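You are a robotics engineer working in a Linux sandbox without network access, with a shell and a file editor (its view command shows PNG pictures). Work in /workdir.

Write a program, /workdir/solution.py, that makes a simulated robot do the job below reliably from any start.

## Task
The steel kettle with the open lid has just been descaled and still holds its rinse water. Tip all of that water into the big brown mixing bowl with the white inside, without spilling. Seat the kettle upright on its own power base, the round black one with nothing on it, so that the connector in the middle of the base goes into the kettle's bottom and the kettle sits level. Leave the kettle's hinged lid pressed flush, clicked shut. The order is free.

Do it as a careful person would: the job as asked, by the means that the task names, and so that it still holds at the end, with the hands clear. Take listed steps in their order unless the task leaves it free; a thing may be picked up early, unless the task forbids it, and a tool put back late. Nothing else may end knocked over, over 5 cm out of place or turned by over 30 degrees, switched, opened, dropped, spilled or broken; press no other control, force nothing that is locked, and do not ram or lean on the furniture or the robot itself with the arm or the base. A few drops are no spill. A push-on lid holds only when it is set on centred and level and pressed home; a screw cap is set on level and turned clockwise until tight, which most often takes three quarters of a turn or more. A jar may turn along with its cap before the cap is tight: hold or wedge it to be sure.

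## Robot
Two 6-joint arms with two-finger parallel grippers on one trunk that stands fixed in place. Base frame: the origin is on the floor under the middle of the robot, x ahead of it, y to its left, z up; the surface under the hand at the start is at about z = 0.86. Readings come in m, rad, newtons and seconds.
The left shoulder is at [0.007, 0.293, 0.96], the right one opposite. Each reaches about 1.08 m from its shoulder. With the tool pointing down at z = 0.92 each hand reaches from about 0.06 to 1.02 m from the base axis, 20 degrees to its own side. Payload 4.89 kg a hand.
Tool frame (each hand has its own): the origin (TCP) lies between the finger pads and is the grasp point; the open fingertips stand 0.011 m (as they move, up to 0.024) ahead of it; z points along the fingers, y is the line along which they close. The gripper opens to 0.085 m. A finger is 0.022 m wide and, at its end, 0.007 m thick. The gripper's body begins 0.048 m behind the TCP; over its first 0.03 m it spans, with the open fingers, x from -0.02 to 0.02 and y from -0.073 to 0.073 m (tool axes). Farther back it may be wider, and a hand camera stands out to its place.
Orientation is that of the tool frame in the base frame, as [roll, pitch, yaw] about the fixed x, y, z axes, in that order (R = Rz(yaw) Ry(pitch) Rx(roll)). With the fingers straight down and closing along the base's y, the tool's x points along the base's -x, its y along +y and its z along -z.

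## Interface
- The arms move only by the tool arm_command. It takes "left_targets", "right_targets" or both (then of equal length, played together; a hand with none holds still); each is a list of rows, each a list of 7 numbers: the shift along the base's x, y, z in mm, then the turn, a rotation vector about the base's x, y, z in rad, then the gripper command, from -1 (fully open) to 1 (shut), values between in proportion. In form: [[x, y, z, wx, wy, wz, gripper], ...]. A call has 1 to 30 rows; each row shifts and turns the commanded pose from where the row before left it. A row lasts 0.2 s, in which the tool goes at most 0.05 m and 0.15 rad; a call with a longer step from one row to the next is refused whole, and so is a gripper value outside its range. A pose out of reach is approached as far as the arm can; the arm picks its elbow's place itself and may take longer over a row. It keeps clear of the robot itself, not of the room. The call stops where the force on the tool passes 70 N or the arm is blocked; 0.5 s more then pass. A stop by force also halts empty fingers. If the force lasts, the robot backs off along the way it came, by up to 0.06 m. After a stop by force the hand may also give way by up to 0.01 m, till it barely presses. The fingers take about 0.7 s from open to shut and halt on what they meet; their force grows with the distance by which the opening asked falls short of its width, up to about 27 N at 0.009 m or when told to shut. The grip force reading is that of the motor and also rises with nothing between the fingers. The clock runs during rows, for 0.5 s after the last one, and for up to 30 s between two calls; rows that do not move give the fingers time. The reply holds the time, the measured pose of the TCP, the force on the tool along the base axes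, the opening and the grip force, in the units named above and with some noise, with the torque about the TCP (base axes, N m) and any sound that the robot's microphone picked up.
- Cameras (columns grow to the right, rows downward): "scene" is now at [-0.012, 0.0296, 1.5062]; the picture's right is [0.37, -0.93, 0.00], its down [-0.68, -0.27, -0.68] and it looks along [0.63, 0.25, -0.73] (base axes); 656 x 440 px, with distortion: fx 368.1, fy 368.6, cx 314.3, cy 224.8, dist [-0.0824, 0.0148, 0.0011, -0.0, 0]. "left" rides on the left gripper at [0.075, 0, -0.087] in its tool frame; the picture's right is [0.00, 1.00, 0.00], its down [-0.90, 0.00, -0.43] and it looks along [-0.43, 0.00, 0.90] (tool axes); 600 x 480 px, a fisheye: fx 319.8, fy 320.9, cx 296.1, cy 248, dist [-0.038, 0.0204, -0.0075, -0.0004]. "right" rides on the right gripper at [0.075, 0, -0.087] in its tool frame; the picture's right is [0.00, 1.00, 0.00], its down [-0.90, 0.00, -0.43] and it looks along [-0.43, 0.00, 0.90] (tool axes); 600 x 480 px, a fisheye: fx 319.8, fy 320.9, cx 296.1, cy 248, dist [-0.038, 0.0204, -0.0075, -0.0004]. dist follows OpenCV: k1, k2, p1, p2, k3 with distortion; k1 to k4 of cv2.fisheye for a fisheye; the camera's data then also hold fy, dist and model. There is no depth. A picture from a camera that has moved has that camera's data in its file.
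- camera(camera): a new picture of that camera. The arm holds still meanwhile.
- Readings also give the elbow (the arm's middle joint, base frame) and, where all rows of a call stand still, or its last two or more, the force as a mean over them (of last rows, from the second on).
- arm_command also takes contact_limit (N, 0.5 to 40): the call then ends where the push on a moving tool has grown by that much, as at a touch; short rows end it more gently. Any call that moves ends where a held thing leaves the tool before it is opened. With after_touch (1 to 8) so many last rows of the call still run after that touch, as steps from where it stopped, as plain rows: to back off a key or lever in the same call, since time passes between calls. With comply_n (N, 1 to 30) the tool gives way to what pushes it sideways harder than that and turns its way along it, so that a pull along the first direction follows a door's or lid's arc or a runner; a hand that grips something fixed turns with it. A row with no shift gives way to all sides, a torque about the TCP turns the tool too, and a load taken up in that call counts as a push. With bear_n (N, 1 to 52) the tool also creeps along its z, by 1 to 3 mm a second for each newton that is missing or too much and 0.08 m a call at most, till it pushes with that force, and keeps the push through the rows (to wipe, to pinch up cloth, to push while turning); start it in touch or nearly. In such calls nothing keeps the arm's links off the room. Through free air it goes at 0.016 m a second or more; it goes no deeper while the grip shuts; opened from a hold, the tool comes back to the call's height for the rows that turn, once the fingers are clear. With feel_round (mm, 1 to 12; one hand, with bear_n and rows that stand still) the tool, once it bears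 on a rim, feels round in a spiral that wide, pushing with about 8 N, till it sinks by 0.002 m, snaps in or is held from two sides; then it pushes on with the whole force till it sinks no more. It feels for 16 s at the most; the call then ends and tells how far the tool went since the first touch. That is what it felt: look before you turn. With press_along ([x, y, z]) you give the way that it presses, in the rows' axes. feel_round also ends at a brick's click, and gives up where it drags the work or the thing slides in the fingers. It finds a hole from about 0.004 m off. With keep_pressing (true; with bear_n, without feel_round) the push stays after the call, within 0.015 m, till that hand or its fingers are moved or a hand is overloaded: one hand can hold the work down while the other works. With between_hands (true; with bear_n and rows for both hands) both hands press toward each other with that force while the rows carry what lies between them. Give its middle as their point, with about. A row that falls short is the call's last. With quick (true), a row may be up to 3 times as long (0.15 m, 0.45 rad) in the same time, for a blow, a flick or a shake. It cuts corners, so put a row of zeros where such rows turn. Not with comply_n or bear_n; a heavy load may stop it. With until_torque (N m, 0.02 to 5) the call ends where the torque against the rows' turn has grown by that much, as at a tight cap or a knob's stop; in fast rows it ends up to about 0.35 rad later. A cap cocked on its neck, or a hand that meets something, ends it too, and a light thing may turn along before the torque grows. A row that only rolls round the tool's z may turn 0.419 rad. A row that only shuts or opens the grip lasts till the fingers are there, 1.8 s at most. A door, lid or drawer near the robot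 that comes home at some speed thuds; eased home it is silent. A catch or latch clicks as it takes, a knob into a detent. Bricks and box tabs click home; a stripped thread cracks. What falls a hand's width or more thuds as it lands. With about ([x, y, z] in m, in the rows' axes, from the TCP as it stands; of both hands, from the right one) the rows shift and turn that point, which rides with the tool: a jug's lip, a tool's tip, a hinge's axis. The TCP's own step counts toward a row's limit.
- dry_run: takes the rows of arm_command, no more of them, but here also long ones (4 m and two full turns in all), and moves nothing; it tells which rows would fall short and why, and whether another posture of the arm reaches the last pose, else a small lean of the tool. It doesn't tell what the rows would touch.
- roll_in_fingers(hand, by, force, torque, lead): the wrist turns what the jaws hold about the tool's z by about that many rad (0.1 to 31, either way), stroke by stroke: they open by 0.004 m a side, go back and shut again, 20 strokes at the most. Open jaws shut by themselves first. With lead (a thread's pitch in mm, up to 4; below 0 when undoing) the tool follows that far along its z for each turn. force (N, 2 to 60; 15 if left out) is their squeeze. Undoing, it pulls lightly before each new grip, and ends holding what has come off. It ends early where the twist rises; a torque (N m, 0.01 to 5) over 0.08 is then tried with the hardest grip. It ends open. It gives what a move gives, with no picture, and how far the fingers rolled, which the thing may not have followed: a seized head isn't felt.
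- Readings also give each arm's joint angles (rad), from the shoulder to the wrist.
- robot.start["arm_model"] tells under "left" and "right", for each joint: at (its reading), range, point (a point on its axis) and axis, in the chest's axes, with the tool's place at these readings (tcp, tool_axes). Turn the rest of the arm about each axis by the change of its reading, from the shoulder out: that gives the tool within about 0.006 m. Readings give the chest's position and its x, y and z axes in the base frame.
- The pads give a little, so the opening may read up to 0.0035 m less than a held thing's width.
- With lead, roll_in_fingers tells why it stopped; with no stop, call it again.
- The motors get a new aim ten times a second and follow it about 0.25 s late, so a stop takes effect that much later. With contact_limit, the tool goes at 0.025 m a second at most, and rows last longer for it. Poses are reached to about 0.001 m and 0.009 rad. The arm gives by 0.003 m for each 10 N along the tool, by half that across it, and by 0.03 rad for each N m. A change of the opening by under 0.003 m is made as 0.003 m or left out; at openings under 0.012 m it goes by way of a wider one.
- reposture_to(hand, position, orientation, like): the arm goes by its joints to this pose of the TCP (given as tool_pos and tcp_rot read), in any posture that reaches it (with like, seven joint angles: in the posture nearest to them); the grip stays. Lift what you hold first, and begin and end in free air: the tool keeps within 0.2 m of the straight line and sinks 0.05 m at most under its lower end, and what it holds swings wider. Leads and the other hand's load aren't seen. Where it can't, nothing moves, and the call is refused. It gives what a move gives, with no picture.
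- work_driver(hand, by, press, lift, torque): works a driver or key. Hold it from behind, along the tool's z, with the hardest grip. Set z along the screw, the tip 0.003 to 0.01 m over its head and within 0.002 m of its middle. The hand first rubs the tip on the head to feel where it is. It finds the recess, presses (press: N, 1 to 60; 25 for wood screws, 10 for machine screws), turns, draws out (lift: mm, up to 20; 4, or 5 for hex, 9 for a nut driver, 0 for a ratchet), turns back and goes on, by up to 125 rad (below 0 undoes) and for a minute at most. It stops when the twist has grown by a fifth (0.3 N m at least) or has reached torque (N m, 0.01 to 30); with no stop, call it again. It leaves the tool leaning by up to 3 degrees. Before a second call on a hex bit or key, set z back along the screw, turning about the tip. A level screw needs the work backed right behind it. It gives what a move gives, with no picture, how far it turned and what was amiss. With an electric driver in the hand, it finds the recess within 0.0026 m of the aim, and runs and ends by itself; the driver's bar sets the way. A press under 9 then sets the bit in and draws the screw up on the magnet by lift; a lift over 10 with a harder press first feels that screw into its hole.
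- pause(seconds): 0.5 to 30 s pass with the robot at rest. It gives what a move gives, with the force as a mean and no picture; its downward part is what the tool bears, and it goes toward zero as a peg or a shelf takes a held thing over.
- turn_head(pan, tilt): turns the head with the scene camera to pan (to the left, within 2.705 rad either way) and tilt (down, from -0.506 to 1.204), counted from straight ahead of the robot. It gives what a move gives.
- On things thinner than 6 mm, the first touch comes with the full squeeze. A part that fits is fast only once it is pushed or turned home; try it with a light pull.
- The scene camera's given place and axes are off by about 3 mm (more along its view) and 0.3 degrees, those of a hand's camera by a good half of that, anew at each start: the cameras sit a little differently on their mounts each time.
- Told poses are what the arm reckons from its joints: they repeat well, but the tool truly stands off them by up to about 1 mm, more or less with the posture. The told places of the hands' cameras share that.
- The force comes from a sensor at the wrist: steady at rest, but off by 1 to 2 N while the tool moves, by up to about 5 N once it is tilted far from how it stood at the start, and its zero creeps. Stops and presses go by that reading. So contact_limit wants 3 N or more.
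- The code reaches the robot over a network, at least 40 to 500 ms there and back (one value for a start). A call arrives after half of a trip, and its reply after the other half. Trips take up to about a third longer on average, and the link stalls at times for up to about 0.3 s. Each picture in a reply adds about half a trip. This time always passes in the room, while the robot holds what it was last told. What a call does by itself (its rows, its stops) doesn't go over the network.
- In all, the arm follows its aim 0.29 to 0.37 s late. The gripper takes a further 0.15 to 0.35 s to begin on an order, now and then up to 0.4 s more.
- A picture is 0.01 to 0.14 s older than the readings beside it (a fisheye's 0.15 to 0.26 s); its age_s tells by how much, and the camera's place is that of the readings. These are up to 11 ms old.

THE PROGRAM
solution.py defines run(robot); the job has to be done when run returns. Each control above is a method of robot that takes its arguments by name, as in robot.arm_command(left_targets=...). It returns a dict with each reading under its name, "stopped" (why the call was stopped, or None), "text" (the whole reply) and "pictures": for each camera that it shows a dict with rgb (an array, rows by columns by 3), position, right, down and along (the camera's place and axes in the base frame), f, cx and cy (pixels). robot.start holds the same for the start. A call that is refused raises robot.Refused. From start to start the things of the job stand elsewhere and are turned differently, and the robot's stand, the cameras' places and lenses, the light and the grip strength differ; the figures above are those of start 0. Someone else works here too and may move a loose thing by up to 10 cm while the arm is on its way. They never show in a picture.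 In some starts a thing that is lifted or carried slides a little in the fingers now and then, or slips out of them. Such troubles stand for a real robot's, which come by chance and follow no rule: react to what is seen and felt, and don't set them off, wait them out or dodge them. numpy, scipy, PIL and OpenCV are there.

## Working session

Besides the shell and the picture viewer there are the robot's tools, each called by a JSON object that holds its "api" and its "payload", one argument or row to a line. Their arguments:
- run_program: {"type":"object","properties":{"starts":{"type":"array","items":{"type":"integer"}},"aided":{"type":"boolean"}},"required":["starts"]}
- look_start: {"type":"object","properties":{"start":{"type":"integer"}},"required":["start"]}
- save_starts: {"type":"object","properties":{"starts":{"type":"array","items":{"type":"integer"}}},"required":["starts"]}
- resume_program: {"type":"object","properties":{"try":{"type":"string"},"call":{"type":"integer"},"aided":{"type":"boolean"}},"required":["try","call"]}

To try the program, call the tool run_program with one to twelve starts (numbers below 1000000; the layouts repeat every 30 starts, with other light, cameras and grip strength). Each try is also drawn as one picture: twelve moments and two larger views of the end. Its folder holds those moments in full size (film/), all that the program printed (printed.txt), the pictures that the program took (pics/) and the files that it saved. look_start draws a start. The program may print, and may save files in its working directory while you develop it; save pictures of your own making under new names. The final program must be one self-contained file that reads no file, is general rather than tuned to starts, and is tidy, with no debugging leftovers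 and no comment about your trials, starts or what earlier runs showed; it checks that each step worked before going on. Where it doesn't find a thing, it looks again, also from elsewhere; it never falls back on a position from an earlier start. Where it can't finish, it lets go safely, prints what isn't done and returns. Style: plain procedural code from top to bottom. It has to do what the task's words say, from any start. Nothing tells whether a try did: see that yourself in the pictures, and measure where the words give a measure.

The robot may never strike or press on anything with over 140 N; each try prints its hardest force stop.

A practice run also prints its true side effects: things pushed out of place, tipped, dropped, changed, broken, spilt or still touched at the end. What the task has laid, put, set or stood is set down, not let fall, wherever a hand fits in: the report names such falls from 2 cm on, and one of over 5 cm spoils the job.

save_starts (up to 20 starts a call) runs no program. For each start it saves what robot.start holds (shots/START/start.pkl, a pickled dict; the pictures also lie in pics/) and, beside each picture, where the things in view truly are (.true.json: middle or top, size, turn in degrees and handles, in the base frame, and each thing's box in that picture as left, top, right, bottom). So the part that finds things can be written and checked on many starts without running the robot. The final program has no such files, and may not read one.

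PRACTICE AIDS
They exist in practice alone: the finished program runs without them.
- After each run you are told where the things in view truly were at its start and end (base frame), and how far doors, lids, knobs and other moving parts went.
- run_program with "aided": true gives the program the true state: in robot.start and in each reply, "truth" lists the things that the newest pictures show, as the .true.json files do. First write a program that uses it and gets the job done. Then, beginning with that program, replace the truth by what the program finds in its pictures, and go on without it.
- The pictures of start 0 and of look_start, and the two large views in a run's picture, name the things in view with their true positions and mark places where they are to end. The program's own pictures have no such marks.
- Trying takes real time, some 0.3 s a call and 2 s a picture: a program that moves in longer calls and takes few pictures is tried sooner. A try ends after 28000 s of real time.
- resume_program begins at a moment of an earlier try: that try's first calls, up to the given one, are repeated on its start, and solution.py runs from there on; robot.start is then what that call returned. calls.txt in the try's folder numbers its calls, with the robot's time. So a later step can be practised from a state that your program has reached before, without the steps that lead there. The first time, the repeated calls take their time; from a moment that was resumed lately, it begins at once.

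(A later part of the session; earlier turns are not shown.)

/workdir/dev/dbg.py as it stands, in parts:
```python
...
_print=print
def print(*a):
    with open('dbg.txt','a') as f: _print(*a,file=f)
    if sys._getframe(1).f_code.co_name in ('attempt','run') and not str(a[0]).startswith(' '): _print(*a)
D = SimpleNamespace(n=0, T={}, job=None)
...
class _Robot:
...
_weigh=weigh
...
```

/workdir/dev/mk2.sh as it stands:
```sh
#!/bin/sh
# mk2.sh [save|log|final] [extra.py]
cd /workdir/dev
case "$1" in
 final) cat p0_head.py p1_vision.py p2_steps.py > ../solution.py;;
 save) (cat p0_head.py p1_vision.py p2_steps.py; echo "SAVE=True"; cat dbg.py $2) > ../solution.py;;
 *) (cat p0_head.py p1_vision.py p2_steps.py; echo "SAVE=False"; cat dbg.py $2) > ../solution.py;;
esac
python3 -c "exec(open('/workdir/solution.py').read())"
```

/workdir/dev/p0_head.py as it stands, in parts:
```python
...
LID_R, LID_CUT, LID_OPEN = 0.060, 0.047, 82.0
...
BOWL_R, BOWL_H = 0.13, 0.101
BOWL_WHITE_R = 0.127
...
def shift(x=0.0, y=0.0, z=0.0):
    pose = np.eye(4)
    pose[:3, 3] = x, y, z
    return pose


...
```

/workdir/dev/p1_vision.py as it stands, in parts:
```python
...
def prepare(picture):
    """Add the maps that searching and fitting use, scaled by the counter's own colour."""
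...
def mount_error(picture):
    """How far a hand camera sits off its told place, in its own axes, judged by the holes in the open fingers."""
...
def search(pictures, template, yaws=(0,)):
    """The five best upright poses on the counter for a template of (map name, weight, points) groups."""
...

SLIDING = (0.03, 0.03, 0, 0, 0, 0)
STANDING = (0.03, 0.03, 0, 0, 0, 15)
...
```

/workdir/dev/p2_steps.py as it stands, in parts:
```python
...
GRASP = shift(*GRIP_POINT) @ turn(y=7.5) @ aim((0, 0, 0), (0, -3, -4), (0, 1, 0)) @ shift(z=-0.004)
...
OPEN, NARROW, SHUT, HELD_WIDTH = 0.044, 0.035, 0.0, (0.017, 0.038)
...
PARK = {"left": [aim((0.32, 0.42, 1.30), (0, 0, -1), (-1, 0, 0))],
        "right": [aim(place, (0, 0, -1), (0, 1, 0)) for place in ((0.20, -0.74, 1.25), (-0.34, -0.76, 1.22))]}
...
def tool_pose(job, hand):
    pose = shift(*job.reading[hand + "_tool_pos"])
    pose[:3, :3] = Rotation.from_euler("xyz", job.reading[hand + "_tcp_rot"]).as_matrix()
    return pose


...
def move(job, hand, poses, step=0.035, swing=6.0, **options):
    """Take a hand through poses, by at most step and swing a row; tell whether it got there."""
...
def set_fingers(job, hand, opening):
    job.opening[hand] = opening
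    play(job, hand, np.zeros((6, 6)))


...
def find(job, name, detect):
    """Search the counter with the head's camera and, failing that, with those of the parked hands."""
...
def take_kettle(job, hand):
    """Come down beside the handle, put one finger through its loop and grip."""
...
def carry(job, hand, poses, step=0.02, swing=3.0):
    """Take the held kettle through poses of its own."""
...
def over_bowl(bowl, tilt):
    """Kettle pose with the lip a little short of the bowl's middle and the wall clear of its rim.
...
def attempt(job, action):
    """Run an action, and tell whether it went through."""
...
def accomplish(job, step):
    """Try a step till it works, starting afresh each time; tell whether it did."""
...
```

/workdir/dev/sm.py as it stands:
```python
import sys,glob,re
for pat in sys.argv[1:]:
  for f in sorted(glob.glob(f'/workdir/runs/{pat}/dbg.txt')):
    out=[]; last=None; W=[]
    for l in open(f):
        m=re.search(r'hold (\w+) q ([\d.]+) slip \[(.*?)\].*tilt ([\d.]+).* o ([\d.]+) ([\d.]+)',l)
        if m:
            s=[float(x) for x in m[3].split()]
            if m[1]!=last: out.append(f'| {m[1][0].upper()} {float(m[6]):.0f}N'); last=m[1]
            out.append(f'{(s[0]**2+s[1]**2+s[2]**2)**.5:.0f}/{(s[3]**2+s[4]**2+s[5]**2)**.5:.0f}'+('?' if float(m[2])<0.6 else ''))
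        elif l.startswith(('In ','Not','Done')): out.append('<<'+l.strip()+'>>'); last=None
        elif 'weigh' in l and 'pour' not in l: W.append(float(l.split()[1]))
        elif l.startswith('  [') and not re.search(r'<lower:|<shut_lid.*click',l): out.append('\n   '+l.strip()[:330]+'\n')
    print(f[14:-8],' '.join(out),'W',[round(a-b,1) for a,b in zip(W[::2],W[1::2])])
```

```bash
cd /workdir; python3 dev/sm.py '026_*' | cut -c1-330; grep -A12 'find base' runs/026_start106/dbg.txt | tail -9 | cut -c1-200; tail -6 runs/026_start106/dbg.txt | cut -c1-200; python3 - <<'EOF'
import glob,re,numpy as np
from collections import defaultdict
E=defaultdict(list)
for f in sorted(glob.glob('/workdir/runs/02[2356]_*/dbg.txt')):
    if '025_start91' in f: continue
    k=0
    for l in open(f):
        if 'find kettle' in l: k=0
        m=re.search(r'kettle (\w+) q ([\d.]+).*err \[(.*?)\] lid (\S+)',l)
        if m:
            k+=1
            if k==1: kind='lid' if m[4] not in ('0.0','-0.0') else 'take'
            E[f'{kind} {m[1]} {k}'].append(np.r_[np.array(m[3].split(),float)[[0,1,5]],float(m[2])])
np.set_printoptions(precision=2,suppress=True)
for k in sorted(E): v=np.array(E[k]); print(k,len(v),'mean',v.mean(0),'sd',v.std(0),'max',abs(v).max(0)[:3],'minq',v[:,3].min())
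EOF
```

```text
026_start101 | L 44N 1/0 1/1 1/1 1/1 2/3 16/7 | R 43N 2/1 2/1 1/0 1/0 1/0 1/0 <<Done.>> W [8.0]
026_start102 | L 23N 2/1 2/1 2/2 2/2 2/4 2/3 | R 23N 1/0 2/1 3/1 3/1 3/1 3/1 2/1 <<Done.>> W [8.3]
026_start103 | L 21N 1/3 3/1 3/2 3/2 3/4 2/3 | R 21N 2/0 2/1 3/2 3/2 3/2 2/2 <<Done.>> W [8.7]
026_start104 | L 32N 1/1 1/1 1/2 2/2 2/5 1/5 | R 32N 1/0 2/1 1/1 2/1 1/1 1/0 <<Done.>> W [8.5]
026_start105 | L 25N 2/1 2/1 2/1 2/2 2/4 2/4 | R 25N 2/1 1/1 2/1 2/1 2/1 2/1 <<Done.>> W [8.8]
026_start106 | L 25N 2/1 3/1 2/1 2/2 2/3 19/4 | R 24N 3/5 16/6 18/8 18/8 18/8 18/8 <<Done.>> W [9.0]
026_start107 | L 22N 21/5 <<In empty_kettle: the kettle has slid in the fingers.>> | L 22N 21/5 1/1 2/1 2/2 3/2 2/4 9/4 | R 22N 1/1 1/1 8/1 8/1 7/1 8/1 <<Done.>> W [8.2]
026_start108 | L 24N 2/2 2/2 1/3 1/3 2/4 2/3 | R 24N 1/0 2/1 3/1 3/1 3/1 3/1 <<Done.>> W [8.5]
026_start109 | L 43N 1/1 3/2 12/4 13/4 8/7 11/8 | R 42N 1/1 1/1 2/1 6/2 6/2 5/2 6/2 <<Done.>> W [8.7]
026_start120 | L 42N 2/2 2/2 2/2 1/2 1/4 2/3 | R 42N 1/1 2/1 3/1 3/1 3/1 2/1 <<Done.>> W [8.1]
026_start121 | L 22N 0/2 2/1 1/2 3/2 3/3 4/3 | R 23N 2/1 10/2 15/3 15/3 15/3 15/3 15/3 <<Done.>> W [8.6]
026_start91 | L 31N 1/1 3/1 2/1 3/2 3/2 3/2 | R 30N 1/1 1/1 2/1 2/2 2/1 2/1 <<Done.>> W [8.3]
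#23 [106] t=232 kettle right q 0.88 moved [ 0.1  0.3 -0.4] err [ 1.7 -0.2  0.1  0.1 -0.2 -0.6] lid -0.0
#24 [111] t=238 hold right q 0.84 slip [ 1.3 -0.8  2.7  1.9  3.9 -1.9] at [486.7 -57.9 894.4] tilt 4.0 err [ 1.5 -1.3  0.2 -0.4 -0.1 -0.6] o 0.028 24.0 Fz -8.7
#25 [114] t=243 hold right q 0.80 slip [ 3.3 -4.  14.7  4.5  1.7 -4.2] at [ 545.3 -273.8  919.8] tilt 3.4 err [ 2.2 -0.1 -0.4 -0.1 -0.3 -0.4] o 0.026 23.5 Fz -9.5
#26 [117] t=248 hold right q 0.88 slip [ 4.  -4.4 17.1  6.3  1.3 -4.4] at [ 755.8 -277.2  929.4] tilt 2.0 err [ 2.2  0.4  0.2  0.2 -0.5 -0.1] o 0.0255 24.1 Fz -9.1
#27 [120] t=250 hold right q 0.87 slip [ 3.8 -4.4 17.1  6.4  1.5 -4.3] at [ 760.2 -275.6  911.7] tilt 0.4 err [ 1.6  0.6  0.3  0.2 -0.3  0. ] o 0.0255 23.5 Fz -8.9
#28 [122] t=251 base radial [ 760.2 -276.8] q 0.62 true [0.76, -0.275, 0.871]
#29 [125] t=254 hold right q 0.82 slip [ 3.9 -4.6 17.   6.6  1.5 -4.2] at [ 760.  -277.   891.5] tilt 0.5 err [ 1.9 -0.1  0.1  0.  -0.4 -0.2] o 0.0255 23.6 Fz -9.4
  [126] t=257 play:454<move:469<lower:638 right [0.7844, -0.3979, 1.0339] F [-1.3, -2.6, -6.3] o 0.0255 stopped in row 12 (right hand): the force on the tool changed by as much as was asked; the comma
#30 [128] t=258 hold right q 0.79 slip [ 4.3 -4.4 17.1  6.5  1.5 -4.2] at [ 760.8 -276.7  876.6] tilt 0.3 err [ 1.7  0.1  0.   0.1 -0.3 -0.2] o 0.0255 23.6 Fz -7.5
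#29 [125] t=254 hold right q 0.82 slip [ 3.9 -4.6 17.   6.6  1.5 -4.2] at [ 760.  -277.   891.5] tilt 0.5 err [ 1.9 -0.1  0.1  0.  -0.4 -0.2] o 0.0255 23.6 Fz -9.4
  [126] t=257 play:454<move:469<lower:638 right [0.7844, -0.3979, 1.0339] F [-1.3, -2.6, -6.3] o 0.0255 stopped in row 12 (right hand): the force on the tool changed by as much as was asked; the comma
#30 [128] t=258 hold right q 0.79 slip [ 4.3 -4.4 17.1  6.5  1.5 -4.2] at [ 760.8 -276.7  876.6] tilt 0.3 err [ 1.7  0.1  0.   0.1 -0.3 -0.2] o 0.0255 23.6 Fz -7.5
#31 [131] t=261 kettle right q 0.78 moved [ 0.3 -0.6  0.6] err [ 2.2  0.1  0.   0.1 -0.6 -0.2] lid -0.0
#32 [135] t=267 kettle right q 0.68 moved [-0.1 -0.2  0.3] err [ 2.1 -0.1  0.   0.1 -0.6  0.1] lid -0.0
Done.
lid right 1 40 mean [-0.89  0.86  0.18  0.81] sd [0.92 1.34 0.29 0.06] max [2.9 2.8 0.9] minq 0.68
lid right 2 40 mean [-0.45  0.17  0.06  0.7 ] sd [0.93 1.12 0.74 0.1 ] max [2.9 3.2 2.4] minq 0.49
lid right 3 39 mean [-0.41  0.18 -0.75  0.87] sd [0.8  1.11 3.02 0.04] max [1.9 2.2 7.2] minq 0.74
take left 1 37 mean [ 0.01 -1.18  0.15  0.87] sd [1.07 1.03 0.28 0.02] max [2.8 3.3 0.7] minq 0.8
take left 2 37 mean [ 0.74 -0.84  0.03  0.9 ] sd [0.82 0.88 0.26 0.02] max [2.6 2.4 0.7] minq 0.83
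take left 3 37 mean [ 0.88 -0.56 -0.23  0.85] sd [0.75 0.75 0.27 0.02] max [2.5 1.8 0.8] minq 0.77
take right 1 37 mean [-0.72 -1.34  0.22  0.87] sd [1.65 0.83 0.22 0.02] max [4.  3.5 0.7] minq 0.78
take right 2 37 mean [ 0.09 -1.19  0.07  0.89] sd [1.2  0.87 0.24 0.02] max [2.5 3.2 0.6] minq 0.8
take right 3 37 mean [ 0.33 -0.93 -0.18  0.84] sd [1.04 0.75 0.27 0.02] max [2.1 2.7 0.7] minq 0.79
take right 4 35 mean [ 0.56 -0.06  0.16  0.73] sd [0.86 0.59 0.23 0.02] max [2.2 1.5 0.8] minq 0.7
take right 5 33 mean [ 0.85 -0.11  0.24  0.64] sd [0.9  0.62 0.25 0.03] max [2.4 1.5 0.8] minq 0.58
```

```bash
cd /workdir/dev; ./mk2.sh final; awk 'length>120{print FILENAME": "FNR": "length}' ../solution.py; wc ../solution.py; grep -n '#' ../solution.py | grep -v -- '-----'; sed -n 1,42p ../solution.py; sed -n '/^def mount_error/,/^def search/p' ../solution.py; sed -n '/^def line_up/,/^def withdraw/p' ../solution.py
```

```text
  865  4744 37204 ../solution.py
121:        # The hand's own fingers hide what lies beyond the tool's mid-plane behind their tips.
166:    # A hole on or beyond the picture's lower edge counts as half found.
422:# The open fingers enter the loop a little off the handle's middle, so that the inner one clears the kettle's wall.
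428:# Each hand's way from over the counter to its rest. The right arm folds back to make room for the left wrist.
435:# Shares of a model's outline that count as a glimpse, a sighting and a match not worth bettering.
749:    # Tipped over its foot first, the full kettle hangs nearer under the fingers and stays put in them.
787:    # Only the head will see the base under the kettle, so its own, less exact view is kept to compare with.
"""Shut the kettle's lid, empty the kettle into the mixing bowl and seat it on its base.

The right hand eases the lid shut by its knob. The left hand, which reaches the bowl, pours and
sets the kettle down again. The right hand, which reaches the base, seats it. The kettle is held
with one finger through the handle's loop, so the pads bear its moment with their faces.

A pose is a 4 x 4 matrix. The kettle's own frame has its origin in the middle of its bottom,
x toward the spout and z up. Lengths are in m; angles are in degrees unless they are joint angles.
"""
from itertools import product
from types import SimpleNamespace

import cv2
import numpy as np
from scipy.ndimage import map_coordinates, maximum_filter
from scipy.spatial.transform import Rotation

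COUNTER_Z = 0.86
SEARCH_X, SEARCH_Y, SEARCH_CELL = (0.30, 0.96), (-0.60, 0.85), 0.004

BODY_Z = np.array([0.0, 0.019, 0.06, 0.10, 0.14, 0.16, 0.18, 0.20, 0.22])
BODY_R = np.array([0.0783, 0.0805, 0.0772, 0.0741, 0.0706, 0.0684, 0.066, 0.0624, 0.0592])
HANDLE_R = np.array([0.0909, 0.1011, 0.1109, 0.1208, 0.1280, 0.1294, 0.1273, 0.1247,
                     0.1224, 0.1198, 0.1153, 0.1071, 0.0962, 0.0829, 0.0700])
HANDLE_Z = np.array([0.0505, 0.0652, 0.0793, 0.0935, 0.1078, 0.1200, 0.1340, 0.1479,
                     0.1618, 0.1757, 0.1881, 0.1978, 0.2029, 0.2040, 0.2045])
HANDLE_TUBE = 0.0116
PANEL_HALF, PANEL_Z = 40.0, (0.0384, 0.1882)
FOOT_BAND = 0.0194
SWITCH_BEARING, SWITCH_R, SWITCH_HALF, SWITCH_Z = 119.7, (0.100, 0.1275), 0.0124, 0.0247
HINGE = np.array([-0.063, 0.0, 0.219])
LID_R, LID_CUT, LID_OPEN = 0.060, 0.047, 82.0
KNOB = np.array([0.0765, 0.0, 0.0215])
LIP = np.array([0.077, 0.0, 0.22])
BOWL_R, BOWL_H = 0.13, 0.101
BOWL_WHITE_R = 0.127
BASE_R, BASE_H, BASE_FLOOR = 0.0913, 0.022, 0.016
FINGER_HOLES = np.array([[-0.0295, 0.0371, 0.0511], [0.0295, 0.0371, 0.0511],
                         [-0.0239, 0.0399, 0.0452], [0.0239, 0.0399, 0.0452]])


# ---------------------------------------------------------------- geometry
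def mount_error(picture):
    """How far a hand camera sits off its told place, in its own axes, judged by the holes in the open fingers."""
    level = np.log(picture["light"] + 0.1)
    spots = cv2.GaussianBlur(level, (0, 0), 5) - cv2.GaussianBlur(level, (0, 0), 2.5)
    # A hole on or beyond the picture's lower edge counts as half found.
    spots[-5:] = 0.25
    across, along = np.linspace(-0.006, 0.006, 49), np.linspace(-0.009, 0.009, 73)
    errors = np.stack(np.meshgrid(across, across, along), -1).reshape(-1, 3)
    places = (picture["position"] + (hole - errors) @ camera_axes(picture) for hole in FINGER_HOLES)
    score = sum(sample(spots, project(picture, points)[0]) for points in places) / len(FINGER_HOLES)
    return errors[score.argmax()] * (score.max() > 0.3)


def search(pictures, template, yaws=(0,)):
def line_up(job, target, turns):
    """Bring the kettle in the right hand to a pose. It may yield in the grip, so after some turns, only shift it."""
    for turning in [True] * turns + [False] * 3:
        kettle = held_pose(job, "right")
        carry(job, "right", [target if turning else shift(*target[:3, 3] - kettle[:3, 3]) @ kettle], step=0.008)
        check_hold(job, "right")
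        kettle = held_pose(job, "right")
        if gap(kettle, target)[0] < 0.0015 and tilt_of(kettle) < (1.5 if turning else 5):
            return
    raise Trouble("the kettle does not hang still in the fingers")


def seat_kettle(job):
    job.kettle = find(job, "kettle", detect_kettle)
    base = find(job, "base", detect_base)
    travel(job, "right", base @ aim((-0.17, -0.06, 0.27), (1, 0.1, -1.2), (-1, 0, 0)))
    base, quality = fit_base([look(job, "right")], base, FROM_NEAR)
    if quality < SURE:
        raise Trouble("the base is not where it was")
    # Only the head will see the base under the kettle, so its own, less exact view is kept to compare with.
    job.robot.turn_head(pan=-0.3, tilt=0.75)
    from_head, _ = detect_base([look(job, "scene")])
    take_kettle(job, "right")

    seated = shift(z=BASE_FLOOR) @ base @ turn(z=100)
    lift(job, "right", [shift(z=0.045) @ job.stand])
    advance(job, "right", shift(x=-0.21, z=0.05) @ seated)
    advance(job, "right", shift(z=0.055) @ seated)
    line_up(job, shift(z=0.035) @ seated, 3)
    seen, quality = fit_base([look(job, "scene")], from_head)
    if quality < FAINT or gap(seen, from_head)[0] > 0.01:
        raise Trouble("the base is not where it was")
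    line_up(job, shift(z=0.016) @ seated, 0)
    lower(job, "right", 0.028)
    track_hold(job, "right")
    job.kettle = held_pose(job, "right")
    if gap(job.kettle, seated)[0] > 0.012:
        raise Trouble("the kettle has come down beside its seat")

    job.on_base = True
    set_fingers(job, "right", NARROW)
    track_kettle(job, "right", LOOSE)
    if gap(job.kettle, seated)[0] > 0.005 or job.kettle[2, 3] > seated[2, 3] + 0.0025 or tilt_of(job.kettle) > 1.3:
        set_fingers(job, "right", SHUT)
        job.on_base = False
        carry(job, "right", [shift(z=0.04) @ held_pose(job, "right")], step=0.008)
        raise Trouble("the kettle does not sit level in its base")
    let_go(job, "right")
    track_kettle(job, "right")
    park(job, "right")


# ---------------------------------------------------------------- the job

def withdraw(job):
```

```bash
cd /workdir/dev; python3 - <<'EOF'
def rep(s,a,b,n=1):
    assert s.count(a)==n,(a,s.count(a)); return s.replace(a,b)
s=open('p0_head.py').read()
s=rep(s,'Lengths are in m; angles are in degrees unless they are joint angles.',"Lengths are in m; angles are in degrees, except for those of the head.")
s=rep(s,'BODY_Z = np.array','# The kettle: wall, handle, dark panel behind the handle, dark foot, switch, lid and the lip of the spout.\nBODY_Z = np.array')
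s=rep(s,'BOWL_R, BOWL_H = 0.13, 0.101\nBOWL_WHITE_R = 0.127\n','\nBOWL_R, BOWL_WHITE_R, BOWL_H = 0.13, 0.127, 0.101\n')
s=rep(s,'FINGER_HOLES = np.array',"\n# Two holes in each open finger, in the axes of the hand's camera.\nFINGER_HOLES = np.array")
open('p0_head.py','w').write(s)
s=open('p1_vision.py').read()
s=rep(s,'SLIDING = (0.03','# Leeways for fit, and how many pixels it reaches in each of its rounds.\nSLIDING = (0.03')
open('p1_vision.py','w').write(s)
EOF
./mk2.sh final; cp ../solution.py final_a.py; sed -n 1,46p ../solution.py; md5sum ../solution.py; grep -n 'truth\|open(\|pickle' ../solution.py
```

```text
"""Shut the kettle's lid, empty the kettle into the mixing bowl and seat it on its base.

The right hand eases the lid shut by its knob. The left hand, which reaches the bowl, pours and
sets the kettle down again. The right hand, which reaches the base, seats it. The kettle is held
with one finger through the handle's loop, so the pads bear its moment with their faces.

A pose is a 4 x 4 matrix. The kettle's own frame has its origin in the middle of its bottom,
x toward the spout and z up. Lengths are in m; angles are in degrees, except for those of the head.
"""
from itertools import product
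from types import SimpleNamespace

import cv2
import numpy as np
from scipy.ndimage import map_coordinates, maximum_filter
from scipy.spatial.transform import Rotation

COUNTER_Z = 0.86
SEARCH_X, SEARCH_Y, SEARCH_CELL = (0.30, 0.96), (-0.60, 0.85), 0.004

# The kettle: wall, handle, dark panel behind the handle, dark foot, switch, lid and the lip of the spout.
BODY_Z = np.array([0.0, 0.019, 0.06, 0.10, 0.14, 0.16, 0.18, 0.20, 0.22])
BODY_R = np.array([0.0783, 0.0805, 0.0772, 0.0741, 0.0706, 0.0684, 0.066, 0.0624, 0.0592])
HANDLE_R = np.array([0.0909, 0.1011, 0.1109, 0.1208, 0.1280, 0.1294, 0.1273, 0.1247,
                     0.1224, 0.1198, 0.1153, 0.1071, 0.0962, 0.0829, 0.0700])
HANDLE_Z = np.array([0.0505, 0.0652, 0.0793, 0.0935, 0.1078, 0.1200, 0.1340, 0.1479,
                     0.1618, 0.1757, 0.1881, 0.1978, 0.2029, 0.2040, 0.2045])
HANDLE_TUBE = 0.0116
PANEL_HALF, PANEL_Z = 40.0, (0.0384, 0.1882)
FOOT_BAND = 0.0194
SWITCH_BEARING, SWITCH_R, SWITCH_HALF, SWITCH_Z = 119.7, (0.100, 0.1275), 0.0124, 0.0247
HINGE = np.array([-0.063, 0.0, 0.219])
LID_R, LID_CUT, LID_OPEN = 0.060, 0.047, 82.0
KNOB = np.array([0.0765, 0.0, 0.0215])
LIP = np.array([0.077, 0.0, 0.22])

BOWL_R, BOWL_WHITE_R, BOWL_H = 0.13, 0.127, 0.101
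BASE_R, BASE_H, BASE_FLOOR = 0.0913, 0.022, 0.016

# Two holes in each open finger, in the axes of the hand's camera.
FINGER_HOLES = np.array([[-0.0295, 0.0371, 0.0511], [0.0295, 0.0371, 0.0511],
                         [-0.0239, 0.0399, 0.0452], [0.0239, 0.0399, 0.0452]])


# ---------------------------------------------------------------- geometry

aee019fc15fbfbae1e8cada44530d4be  ../solution.py
```

{"api": "run_program", "payload": {
  "starts": [122,123,124,125,126,127,128,129,130,131,135,139]
}}

```text
start 122: the program ran to its end; ended at 293 s after 138 calls; force stops 0; side effects: none; picture: runs/027_start122/film.png
truly, at the start (base frame, m): electric kettle middle [0.49, -0.082, 0.97], turned -90.0 degrees; mixing bowl middle [0.49, 0.35, 0.91], turned 80.0 degrees; kettle base top [0.76, -0.275, 0.877], turned -90.0 degrees; kettle lid middle [0.491, -0.104, 1.138], turned to 81.8 degrees (shut 0.0, open 82.0); kettle switch middle [0.392, -0.106, 0.882], turned to 0.0 degrees (shut 0.0, open 14.0)
truly, at the end (base frame, m): electric kettle middle [0.765, -0.305, 0.986], turned -81.0 degrees; mixing bowl middle [0.49, 0.35, 0.91], turned 80.0 degrees; kettle base top [0.76, -0.275, 0.877], turned -90.0 degrees; kettle lid middle [0.761, -0.277, 1.095], turned to -0.0 degrees (shut 0.0, open 82.0)
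truly, parts that move: kettle lid turns from 0 (shut) to 82 (open) degrees: 81.8 at the start, -0 to 81.8 on the way, -0 at the end; kettle switch turns from 0 (shut) to 14 (open) degrees: 0 at the start, 0 to 0 on the way, 0 at the end; coffee pot switch turns from 0 (shut) to 14 (open) degrees: -0 at the start, -0 to -0 on the way, -0 at the end; jam cupboard door turns from 0 (shut) to 100 (open) degrees: 0 at the start, 0 to 0 on the way, 0 at the end; top stack drawer slides from 0 (shut) to 351 (open) mm: 0 at the start, 0 to 0 on the way, 0 at the end; front left hob knob turns from 0 (shut) to 160 (open) degrees: 0 at the start, 0 to 0 on the way, 0 at the end; back left hob knob turns from 0 (shut) to 160 (open) degrees: 0 at the start, 0 to 0 on the way, 0 at the end
Done.

start 123: the program ran to its end; ended at 306 s after 141 calls; force stops 0; side effects: none; picture: runs/027_start123/film.png
truly, at the start (base frame, m): electric kettle middle [0.49, -0.133, 0.97], turned -90.0 degrees; mixing bowl middle [0.518, 0.272, 0.91], turned 165.0 degrees; kettle base top [0.76, -0.325, 0.877], turned -90.0 degrees; kettle lid middle [0.491, -0.154, 1.138], turned to 81.8 degrees (shut 0.0, open 82.0); kettle switch middle [0.392, -0.157, 0.882], turned to 0.0 degrees (shut 0.0, open 14.0)
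truly, at the end (base frame, m): electric kettle middle [0.764, -0.355, 0.986], turned -81.0 degrees; mixing bowl middle [0.518, 0.272, 0.91], turned 165.0 degrees; kettle base top [0.76, -0.325, 0.877], turned -90.0 degrees; kettle lid middle [0.759, -0.326, 1.095], turned to -0.0 degrees (shut 0.0, open 82.0)
truly, parts that move: kettle lid turns from 0 (shut) to 82 (open) degrees: 81.8 at the start, 0 to 81.8 on the way, -0 at the end; kettle switch turns from 0 (shut) to 14 (open) degrees: 0 at the start, 0 to 0 on the way, 0 at the end; jam cupboard door turns from 0 (shut) to 100 (open) degrees: 0 at the start, 0 to 0 on the way, 0 at the end; coffee pot switch turns from 0 (shut) to 14 (open) degrees: -0 at the start, -0 to -0 on the way, -0 at the end; top stack drawer slides from 0 (shut) to 351 (open) mm: 0 at the start, 0 to 0 on the way, 0 at the end; front left hob knob turns from 0 (shut) to 160 (open) degrees: 0 at the start, 0 to 0 on the way, 0 at the end; back left hob knob turns from 0 (shut) to 160 (open) degrees: 0 at the start, 0 to 0 on the way, 0 at the end
Done.

start 124: the program ran to its end; ended at 295 s after 138 calls; force stops 0; side effects: none; picture: runs/027_start124/film.png
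truly, at the start (base frame, m): electric kettle middle [0.49, -0.032, 0.97], turned -90.0 degrees; mixing bowl middle [0.608, 0.536, 0.91], turned -74.0 degrees; kettle base top [0.76, -0.225, 0.877], turned -90.0 degrees; kettle lid middle [0.491, -0.054, 1.138], turned to 81.8 degrees (shut 0.0, open 82.0); kettle switch middle [0.392, -0.056, 0.882], turned to 0.0 degrees (shut 0.0, open 14.0)
truly, at the end (base frame, m): electric kettle middle [0.765, -0.256, 0.986], turned -80.0 degrees; mixing bowl middle [0.608, 0.536, 0.91], turned -74.0 degrees; kettle base top [0.76, -0.225, 0.877], turned -90.0 degrees; kettle lid middle [0.76, -0.227, 1.095], turned to -0.0 degrees (shut 0.0, open 82.0)
truly, parts that move: kettle lid turns from 0 (shut) to 82 (open) degrees: 81.8 at the start, -0 to 81.8 on the way, -0 at the end; kettle switch turns from 0 (shut) to 14 (open) degrees: 0 at the start, 0 to 0 on the way, 0 at the end; jam cupboard door turns from 0 (shut) to 100 (open) degrees: 0 at the start, 0 to 0 on the way, 0 at the end; coffee pot switch turns from 0 (shut) to 14 (open) degrees: -0 at the start, -0 to -0 on the way, -0 at the end; top stack drawer slides from 0 (shut) to 351 (open) mm: 0 at the start, 0 to 0 on the way, 0 at the end; cup cupboard door turns from 0 (shut) to 100 (open) degrees: 0 at the start, 0 to 0 on the way, 0 at the end; front left hob knob turns from 0 (shut) to 160 (open) degrees: 0 at the start, 0 to 0 on the way, 0 at the end; back left hob knob turns from 0 (shut) to 160 (open) degrees: 0 at the start, 0 to 0 on the way, 0 at the end
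Done.

start 125: the program ran to its end; ended at 393 s after 178 calls; force stops 0; side effects: none; picture: runs/027_start125/film.png
truly, at the start (base frame, m): electric kettle middle [0.54, -0.032, 0.97], turned -90.0 degrees; mixing bowl middle [0.543, 0.417, 0.91], turned 172.0 degrees; kettle base top [0.81, -0.225, 0.877], turned -90.0 degrees; kettle lid middle [0.541, -0.054, 1.138], turned to 81.8 degrees (shut 0.0, open 82.0); kettle switch middle [0.442, -0.056, 0.882], turned to 0.0 degrees (shut 0.0, open 14.0)
truly, at the end (base frame, m): electric kettle middle [0.815, -0.255, 0.986], turned -80.0 degrees; mixing bowl middle [0.543, 0.417, 0.91], turned 172.0 degrees; kettle base top [0.81, -0.225, 0.877], turned -90.0 degrees; kettle lid middle [0.811, -0.227, 1.095], turned to -0.0 degrees (shut 0.0, open 82.0)
truly, parts that move: kettle lid turns from 0 (shut) to 82 (open) degrees: 81.8 at the start, -0 to 81.8 on the way, -0 at the end; kettle switch turns from 0 (shut) to 14 (open) degrees: 0 at the start, 0 to 0 on the way, 0 at the end; coffee pot switch turns from 0 (shut) to 14 (open) degrees: -0 at the start, -0 to -0 on the way, -0 at the end; jam cupboard door turns from 0 (shut) to 100 (open) degrees: 0 at the start, 0 to 0 on the way, 0 at the end; top stack drawer slides from 0 (shut) to 351 (open) mm: 0 at the start, 0 to 0 on the way, 0 at the end; front left hob knob turns from 0 (shut) to 160 (open) degrees: 0 at the start, 0 to 0 on the way, 0 at the end; back left hob knob turns from 0 (shut) to 160 (open) degrees: 0 at the start, 0 to 0 on the way, 0 at the end
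In seat_kettle: the kettle has slid in the fingers.
Done.

start 126: the program ran to its end; ended at 318 s after 141 calls; force stops 0; side effects: none; picture: runs/027_start126/film.png
truly, at the start (base frame, m): electric kettle middle [0.54, -0.082, 0.97], turned -90.0 degrees; mixing bowl middle [0.611, 0.384, 0.91], turned -177.0 degrees; kettle base top [0.81, -0.275, 0.877], turned -90.0 degrees; kettle lid middle [0.541, -0.104, 1.138], turned to 81.8 degrees (shut 0.0, open 82.0); kettle switch middle [0.442, -0.106, 0.882], turned to 0.0 degrees (shut 0.0, open 14.0)
truly, at the end (base frame, m): electric kettle middle [0.814, -0.304, 0.986], turned -81.0 degrees; mixing bowl middle [0.611, 0.384, 0.91], turned -177.0 degrees; kettle base top [0.81, -0.275, 0.877], turned -90.0 degrees; kettle lid middle [0.81, -0.275, 1.095], turned to -0.0 degrees (shut 0.0, open 82.0)
truly, parts that move: kettle lid turns from 0 (shut) to 82 (open) degrees: 81.8 at the start, -0 to 81.8 on the way, -0 at the end; kettle switch turns from 0 (shut) to 14 (open) degrees: 0 at the start, 0 to 0 on the way, 0 at the end; coffee pot switch turns from 0 (shut) to 14 (open) degrees: -0 at the start, -0 to -0 on the way, -0 at the end; jam cupboard door turns from 0 (shut) to 100 (open) degrees: 0 at the start, 0 to 0 on the way, 0 at the end; top stack drawer slides from 0 (shut) to 351 (open) mm: 0 at the start, 0 to 0 on the way, 0 at the end; cup cupboard door turns from 0 (shut) to 100 (open) degrees: 0 at the start, 0 to 0 on the way, 0 at the end; front left hob knob turns from 0 (shut) to 160 (open) degrees: 0 at the start, 0 to 0 on the way, 0 at the end; back left hob knob turns from 0 (shut) to 160 (open) degrees: 0 at the start, 0 to 0 on the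 way, 0 at the end
Done.

start 127: the program ran to its end; ended at 287 s after 139 calls; force stops 0; side effects: none; picture: runs/027_start127/film.png
truly, at the start (base frame, m): electric kettle middle [0.49, -0.033, 0.97], turned -90.0 degrees; mixing bowl middle [0.457, 0.435, 0.91], turned 83.0 degrees; kettle base top [0.76, -0.225, 0.877], turned -90.0 degrees; kettle lid middle [0.491, -0.054, 1.138], turned to 81.8 degrees (shut 0.0, open 82.0); kettle switch middle [0.392, -0.057, 0.882], turned to 0.0 degrees (shut 0.0, open 14.0)
truly, at the end (base frame, m): electric kettle middle [0.766, -0.256, 0.986], turned -80.0 degrees; mixing bowl middle [0.457, 0.435, 0.91], turned 83.0 degrees; kettle base top [0.76, -0.225, 0.877], turned -90.0 degrees; kettle lid middle [0.761, -0.228, 1.095], turned to -0.0 degrees (shut 0.0, open 82.0)
truly, parts that move: kettle lid turns from 0 (shut) to 82 (open) degrees: 81.8 at the start, -0 to 81.8 on the way, -0 at the end; kettle switch turns from 0 (shut) to 14 (open) degrees: 0 at the start, 0 to 0 on the way, 0 at the end; coffee pot switch turns from 0 (shut) to 14 (open) degrees: -0 at the start, -0 to -0 on the way, -0 at the end; jam cupboard door turns from 0 (shut) to 100 (open) degrees: 0 at the start, 0 to 0 on the way, 0 at the end; top stack drawer slides from 0 (shut) to 351 (open) mm: 0 at the start, 0 to 0 on the way, 0 at the end; front left hob knob turns from 0 (shut) to 160 (open) degrees: 0 at the start, 0 to 0 on the way, 0 at the end; back left hob knob turns from 0 (shut) to 160 (open) degrees: 0 at the start, 0 to 0 on the way, 0 at the end
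Done.

start 128: the program ran to its end; ended at 342 s after 139 calls; force stops 0; side effects: none; picture: runs/027_start128/film.png
truly, at the start (base frame, m): electric kettle middle [0.49, -0.132, 0.97], turned -90.0 degrees; mixing bowl middle [0.547, 0.283, 0.91], turned -83.0 degrees; kettle base top [0.76, -0.325, 0.877], turned -90.0 degrees; kettle lid middle [0.491, -0.154, 1.138], turned to 81.8 degrees (shut 0.0, open 82.0); kettle switch middle [0.392, -0.156, 0.882], turned to 0.0 degrees (shut 0.0, open 14.0)
truly, at the end (base frame, m): electric kettle middle [0.764, -0.357, 0.986], turned -80.0 degrees; mixing bowl middle [0.547, 0.283, 0.91], turned -83.0 degrees; kettle base top [0.76, -0.325, 0.877], turned -90.0 degrees; kettle lid middle [0.76, -0.328, 1.095], turned to -0.0 degrees (shut 0.0, open 82.0)
truly, parts that move: kettle lid turns from 0 (shut) to 82 (open) degrees: 81.8 at the start, 0 to 81.8 on the way, -0 at the end; kettle switch turns from 0 (shut) to 14 (open) degrees: 0 at the start, 0 to 0 on the way, 0 at the end; coffee pot switch turns from 0 (shut) to 14 (open) degrees: -0 at the start, -0 to -0 on the way, -0 at the end; jam cupboard door turns from 0 (shut) to 100 (open) degrees: 0 at the start, 0 to 0 on the way, 0 at the end; top stack drawer slides from 0 (shut) to 351 (open) mm: 0 at the start, 0 to 0 on the way, 0 at the end; front left hob knob turns from 0 (shut) to 160 (open) degrees: 0 at the start, 0 to 0 on the way, 0 at the end; back left hob knob turns from 0 (shut) to 160 (open) degrees: 0 at the start, 0 to 0 on the way, 0 at the end
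Done.

start 129: the program ran to its end; ended at 332 s after 138 calls; force stops 0; side effects: none; picture: runs/027_start129/film.png
truly, at the start (base frame, m): electric kettle middle [0.54, -0.133, 0.97], turned -90.0 degrees; mixing bowl middle [0.589, 0.302, 0.91], turned -169.0 degrees; kettle base top [0.81, -0.325, 0.877], turned -90.0 degrees; kettle lid middle [0.541, -0.154, 1.138], turned to 81.8 degrees (shut 0.0, open 82.0)
truly, at the end (base frame, m): electric kettle middle [0.814, -0.357, 0.986], turned -81.0 degrees; mixing bowl middle [0.589, 0.302, 0.91], turned -169.0 degrees; kettle base top [0.81, -0.325, 0.877], turned -90.0 degrees; kettle lid middle [0.81, -0.329, 1.095], turned to -0.0 degrees (shut 0.0, open 82.0)
truly, parts that move: kettle lid turns from 0 (shut) to 82 (open) degrees: 81.8 at the start, -0 to 81.8 on the way, -0 at the end; kettle switch turns from 0 (shut) to 14 (open) degrees: 0 at the start, 0 to 0 on the way, 0 at the end; coffee pot switch turns from 0 (shut) to 14 (open) degrees: -0 at the start, -0 to -0 on the way, -0 at the end; jam cupboard door turns from 0 (shut) to 100 (open) degrees: 0 at the start, 0 to 0 on the way, 0 at the end; top stack drawer slides from 0 (shut) to 351 (open) mm: 0 at the start, 0 to 0 on the way, 0 at the end; front left hob knob turns from 0 (shut) to 160 (open) degrees: 0 at the start, 0 to 0 on the way, 0 at the end; back left hob knob turns from 0 (shut) to 160 (open) degrees: 0 at the start, 0 to 0 on the way, 0 at the end
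Done.

start 130: the program ran to its end; ended at 314 s after 138 calls; force stops 0; side effects: none; picture: runs/027_start130/film.png
truly, at the start (base frame, m): electric kettle middle [0.49, -0.032, 0.97], turned -90.0 degrees; mixing bowl middle [0.596, 0.545, 0.91], turned 80.0 degrees; kettle base top [0.76, -0.225, 0.877], turned -90.0 degrees; kettle lid middle [0.491, -0.054, 1.138], turned to 81.8 degrees (shut 0.0, open 82.0); kettle switch middle [0.392, -0.056, 0.882], turned to 0.0 degrees (shut 0.0, open 14.0); filter funnel middle [0.78, 0.245, 1.014], turned -90.0 degrees
truly, at the end (base frame, m): electric kettle middle [0.764, -0.257, 0.986], turned -80.0 degrees; mixing bowl middle [0.596, 0.545, 0.91], turned 80.0 degrees; kettle base top [0.76, -0.225, 0.877], turned -90.0 degrees; kettle lid middle [0.76, -0.228, 1.095], turned to -0.0 degrees (shut 0.0, open 82.0)
truly, parts that move: kettle lid turns from 0 (shut) to 82 (open) degrees: 81.8 at the start, 0 to 81.8 on the way, -0 at the end; kettle switch turns from 0 (shut) to 14 (open) degrees: 0 at the start, 0 to 0 on the way, 0 at the end; jam cupboard door turns from 0 (shut) to 100 (open) degrees: 0 at the start, 0 to 0 on the way, 0 at the end; coffee pot switch turns from 0 (shut) to 14 (open) degrees: -0 at the start, -0 to -0 on the way, -0 at the end; top stack drawer slides from 0 (shut) to 351 (open) mm: 0 at the start, 0 to 0 on the way, 0 at the end; cup cupboard door turns from 0 (shut) to 100 (open) degrees: 0 at the start, 0 to 0 on the way, 0 at the end; front left hob knob turns from 0 (shut) to 160 (open) degrees: 0 at the start, 0 to 0 on the way, 0 at the end; back left hob knob turns from 0 (shut) to 160 (open) degrees: 0 at the start, 0 to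 0 on the way, 0 at the end
Done.

start 131: the program ran to its end; ended at 314 s after 139 calls; force stops 0; side effects: none; picture: runs/027_start131/film.png
truly, at the start (base frame, m): electric kettle middle [0.49, -0.133, 0.97], turned -90.0 degrees; mixing bowl middle [0.493, 0.41, 0.91], turned 106.0 degrees; kettle base top [0.76, -0.325, 0.877], turned -90.0 degrees; kettle lid middle [0.491, -0.154, 1.138], turned to 81.8 degrees (shut 0.0, open 82.0); kettle switch middle [0.392, -0.157, 0.882], turned to 0.0 degrees (shut 0.0, open 14.0)
truly, at the end (base frame, m): electric kettle middle [0.766, -0.358, 0.986], turned -80.0 degrees; mixing bowl middle [0.493, 0.41, 0.91], turned 106.0 degrees; kettle base top [0.76, -0.325, 0.877], turned -90.0 degrees; kettle lid middle [0.762, -0.329, 1.095], turned to -0.0 degrees (shut 0.0, open 82.0)
truly, parts that move: kettle lid turns from 0 (shut) to 82 (open) degrees: 81.8 at the start, -0 to 81.8 on the way, -0 at the end; kettle switch turns from 0 (shut) to 14 (open) degrees: 0 at the start, 0 to 0 on the way, 0 at the end; coffee pot switch turns from 0 (shut) to 14 (open) degrees: -0 at the start, -0 to -0 on the way, -0 at the end; jam cupboard door turns from 0 (shut) to 100 (open) degrees: 0 at the start, 0 to 0 on the way, 0 at the end; top stack drawer slides from 0 (shut) to 351 (open) mm: 0 at the start, 0 to 0 on the way, 0 at the end; front left hob knob turns from 0 (shut) to 160 (open) degrees: 0 at the start, 0 to 0 on the way, 0 at the end; back left hob knob turns from 0 (shut) to 160 (open) degrees: 0 at the start, 0 to 0 on the way, 0 at the end
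Done.

start 135: the program ran to its end; ended at 343 s after 141 calls; force stops 0; side effects: none; picture: runs/027_start135/film.png
truly, at the start (base frame, m): electric kettle middle [0.44, -0.133, 0.97], turned -90.0 degrees; mixing bowl middle [0.476, 0.345, 0.91], turned 83.0 degrees; kettle base top [0.71, -0.325, 0.877], turned -90.0 degrees; kettle lid middle [0.441, -0.154, 1.138], turned to 81.8 degrees (shut 0.0, open 82.0); kettle switch middle [0.342, -0.157, 0.882], turned to 0.0 degrees (shut 0.0, open 14.0)
truly, at the end (base frame, m): electric kettle middle [0.714, -0.358, 0.986], turned -80.0 degrees; mixing bowl middle [0.476, 0.345, 0.91], turned 83.0 degrees; kettle base top [0.71, -0.325, 0.877], turned -90.0 degrees; kettle lid middle [0.71, -0.329, 1.095], turned to -0.0 degrees (shut 0.0, open 82.0)
truly, parts that move: kettle lid turns from 0 (shut) to 82 (open) degrees: 81.8 at the start, 0 to 81.8 on the way, -0 at the end; kettle switch turns from 0 (shut) to 14 (open) degrees: 0 at the start, 0 to 0 on the way, 0 at the end; coffee pot switch turns from 0 (shut) to 14 (open) degrees: -0 at the start, -0 to -0 on the way, -0 at the end; jam cupboard door turns from 0 (shut) to 100 (open) degrees: 0 at the start, 0 to 0 on the way, 0 at the end; top stack drawer slides from 0 (shut) to 351 (open) mm: 0 at the start, 0 to 0 on the way, 0 at the end; front left hob knob turns from 0 (shut) to 160 (open) degrees: 0 at the start, 0 to 0 on the way, 0 at the end; back left hob knob turns from 0 (shut) to 160 (open) degrees: 0 at the start, 0 to 0 on the way, 0 at the end
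Done.

start 139: the program ran to its end; ended at 327 s after 138 calls; force stops 0; side effects: none; picture: runs/027_start139/film.png
truly, at the start (base frame, m): electric kettle middle [0.44, -0.082, 0.97], turned -90.0 degrees; mixing bowl middle [0.452, 0.394, 0.91], turned -43.0 degrees; kettle base top [0.71, -0.275, 0.877], turned -90.0 degrees; kettle lid middle [0.441, -0.104, 1.138], turned to 81.8 degrees (shut 0.0, open 82.0); kettle switch middle [0.342, -0.106, 0.882], turned to 0.0 degrees (shut 0.0, open 14.0)
truly, at the end (base frame, m): electric kettle middle [0.714, -0.305, 0.986], turned -80.0 degrees; mixing bowl middle [0.452, 0.394, 0.91], turned -43.0 degrees; kettle base top [0.71, -0.275, 0.877], turned -90.0 degrees; kettle lid middle [0.709, -0.277, 1.095], turned to -0.0 degrees (shut 0.0, open 82.0)
truly, parts that move: kettle lid turns from 0 (shut) to 82 (open) degrees: 81.8 at the start, 0 to 81.8 on the way, -0 at the end; kettle switch turns from 0 (shut) to 14 (open) degrees: 0 at the start, 0 to 0 on the way, 0 at the end; coffee pot switch turns from 0 (shut) to 14 (open) degrees: -0 at the start, -0 to -0 on the way, -0 at the end; jam cupboard door turns from 0 (shut) to 100 (open) degrees: 0 at the start, 0 to 0 on the way, 0 at the end; top stack drawer slides from 0 (shut) to 351 (open) mm: 0 at the start, 0 to 0 on the way, 0 at the end; front left hob knob turns from 0 (shut) to 160 (open) degrees: 0 at the start, 0 to 0 on the way, 0 at the end; back left hob knob turns from 0 (shut) to 160 (open) degrees: 0 at the start, 0 to 0 on the way, 0 at the end
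Done.
```

```bash
cd /workdir/dev; cat > x8.py <<'EOF'

def run(robot):
    robot=_Robot(robot)
    job = SimpleNamespace(robot=robot, reading=robot.start, opening={"left": OPEN, "right": OPEN}, clicks=0,
                          kettle=None, lid=LID_OPEN, stand=None, on_base=False, carrier=None, hold=GRASP, way_back=[])
    job.mount = {hand: mount_error(prepare(robot.start["pictures"][hand])) for hand in PARK} | {"scene": np.zeros(3)}
    attempt(job, withdraw)
    if SHUT_FIRST: accomplish(job,shut_lid)
    global pour
    p=pour
    def pour2(job,bowl):
        p(job,bowl)
        a=[_weigh(job,'left',2) for _ in range(2)]
        carry(job,'left',[shift(z=0.02)@over_bowl(bowl,t) for t in (124,130,136)],swing=1.0); _weigh(job,'left',6)
        carry(job,'left',[over_bowl(bowl,t) for t in (124,118)],swing=1.0); _weigh(job,'left',1)
        b=[_weigh(job,'left',2) for _ in range(2)]
        _print('before/after further tilt',np.round(a,2).tolist(),np.round(b,2).tolist())
    pour=pour2
    accomplish(job,empty_kettle)
    job.kettle=find(job,'kettle',detect_kettle); job.lid=0.0 if SHUT_FIRST else D.T['kettle lid']['now']
    take_kettle(job,'left'); W=[]; T=tool_pose(job,'left')
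    for i in range(8):
        set_fingers(job,'left',NARROW); _weigh(job,'left',0.5); z=_weigh(job,'left',1.5)
        set_fingers(job,'left',SHUT); move(job,'left',[shift(z=0.04)@T],step=0.01); _weigh(job,'left',0.5); w=_weigh(job,'left',1.5)
        move(job,'left',[T],step=0.004,contact_limit=10); set_fingers(job,'left',NARROW); move(job,'left',[T],step=0.004); z2=_weigh(job,'left',1.5)
        W.append(w-(z+z2)/2)
    _print('lid',job.lid,'weights',np.round(W,2).tolist(),'median',round(float(np.median(W)),2))
EOF
(echo SHUT_FIRST=True; cat x8.py) > x8a.py; (echo SHUT_FIRST=False; cat x8.py) > x8b.py; ./mk2.sh log x8a.py
```

```text
(no output)
```

{"api": "run_program", "payload": {
  "starts": [96,99],
  "aided": true
}}

```text
start 96: the program ran to its end; ended at 415 s after 193 calls; force stops 0; side effects: none; picture: runs/028_start96/film.png
truly, at the start (base frame, m): electric kettle middle [0.54, -0.083, 0.97], turned -90.0 degrees; mixing bowl middle [0.611, 0.384, 0.91], turned -177.0 degrees; kettle base top [0.81, -0.275, 0.877], turned -90.0 degrees; kettle lid middle [0.541, -0.104, 1.138], turned to 81.8 degrees (shut 0.0, open 82.0)
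truly, at the end (base frame, m): electric kettle middle [0.545, -0.084, 0.97], turned -94.0 degrees; mixing bowl middle [0.611, 0.384, 0.91], turned -177.0 degrees; kettle base top [0.81, -0.275, 0.877], turned -90.0 degrees; kettle lid middle [0.547, -0.055, 1.079], turned to -0.0 degrees (shut 0.0, open 82.0); kettle switch middle [0.445, -0.101, 0.882], turned to 0.0 degrees (shut 0.0, open 14.0); coffee pot switch middle [0.708, -0.062, 0.898], turned to -0.0 degrees (shut 0.0, open 14.0); electric coffee pot middle [0.8, -0.062, 0.961], turned -78.0 degrees; top stack drawer middle [0.603, -0.164, 0.707], slid to 0.0 (shut 0.0, open 0.351); kettle base middle [0.81, -0.275, 0.871], turned -102.0 degrees; coffee pot base middle [0.79, -0.015, 0.871], turned -78.0 degrees; kettle base cord middle [0.943, -0.174, 0.886]; kettle base plug middle [0.981, -0.15, 0.985], turned -90.0 degrees
truly, parts that move: kettle lid turns from 0 (shut) to 82 (open) degrees: 81.8 at the start, -0 to 81.8 on the way, -0 at the end; kettle switch turns from 0 (shut) to 14 (open) degrees: 0 at the start, 0 to 0 on the way, 0 at the end; coffee pot switch turns from 0 (shut) to 14 (open) degrees: -0 at the start, -0 to -0 on the way, -0 at the end; jam cupboard door turns from 0 (shut) to 100 (open) degrees: 0 at the start, 0 to 0 on the way, 0 at the end; top stack drawer slides from 0 (shut) to 351 (open) mm: 0 at the start, 0 to 0 on the way, 0 at the end; cup cupboard door turns from 0 (shut) to 100 (open) degrees: 0 at the start, 0 to 0 on the way, 0 at the end
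before/after further tilt [8.9, 8.8] [8.9, 8.7]
lid 0.0 weights [8.85, 9.0, 9.0, 8.6, 8.5, 8.95, 8.95, 9.7] median 8.95

start 99: the program ran to its end; ended at 477 s after 193 calls; force stops 0; side effects: kettle is still touched; picture: runs/028_start99/film.png
truly, at the start (base frame, m): electric kettle middle [0.54, -0.132, 0.97], turned -90.0 degrees; mixing bowl middle [0.589, 0.302, 0.91], turned -169.0 degrees; kettle base top [0.81, -0.325, 0.877], turned -90.0 degrees; kettle lid middle [0.541, -0.154, 1.138], turned to 81.8 degrees (shut 0.0, open 82.0)
truly, at the end (base frame, m): electric kettle middle [0.54, -0.127, 0.97], turned -90.0 degrees; mixing bowl middle [0.589, 0.302, 0.91], turned -169.0 degrees; kettle base top [0.81, -0.325, 0.877], turned -90.0 degrees; kettle lid middle [0.54, -0.097, 1.079], turned to -0.0 degrees (shut 0.0, open 82.0); kettle switch middle [0.441, -0.151, 0.882], turned to 0.0 degrees (shut 0.0, open 14.0); coffee pot switch middle [0.708, -0.112, 0.898], turned to -0.0 degrees (shut 0.0, open 14.0); electric coffee pot middle [0.8, -0.112, 0.961], turned -78.0 degrees; top stack drawer middle [0.603, -0.213, 0.707], slid to 0.0 (shut 0.0, open 0.351); kettle base middle [0.81, -0.325, 0.871], turned -102.0 degrees; coffee pot base middle [0.79, -0.065, 0.871], turned -78.0 degrees; kettle base cord middle [0.943, -0.224, 0.886]; kettle base plug middle [0.981, -0.2, 0.985], turned -90.0 degrees
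truly, parts that move: kettle lid turns from 0 (shut) to 82 (open) degrees: 81.8 at the start, -0 to 81.8 on the way, -0 at the end; kettle switch turns from 0 (shut) to 14 (open) degrees: 0 at the start, 0 to 0 on the way, 0 at the end; coffee pot switch turns from 0 (shut) to 14 (open) degrees: -0 at the start, -0 to -0 on the way, -0 at the end; jam cupboard door turns from 0 (shut) to 100 (open) degrees: 0 at the start, 0 to 0 on the way, 0 at the end; top stack drawer slides from 0 (shut) to 351 (open) mm: 0 at the start, 0 to 0 on the way, 0 at the end
before/after further tilt [8.5, 8.5] [8.8, 8.7]
lid 0.0 weights [9.3, 9.75, 9.6, 9.35, 9.35, 9.35, 8.65, 8.95] median 9.35
```

```bash
cd /workdir/dev; ./mk2.sh log x8b.py
```

```text
(no output)
```

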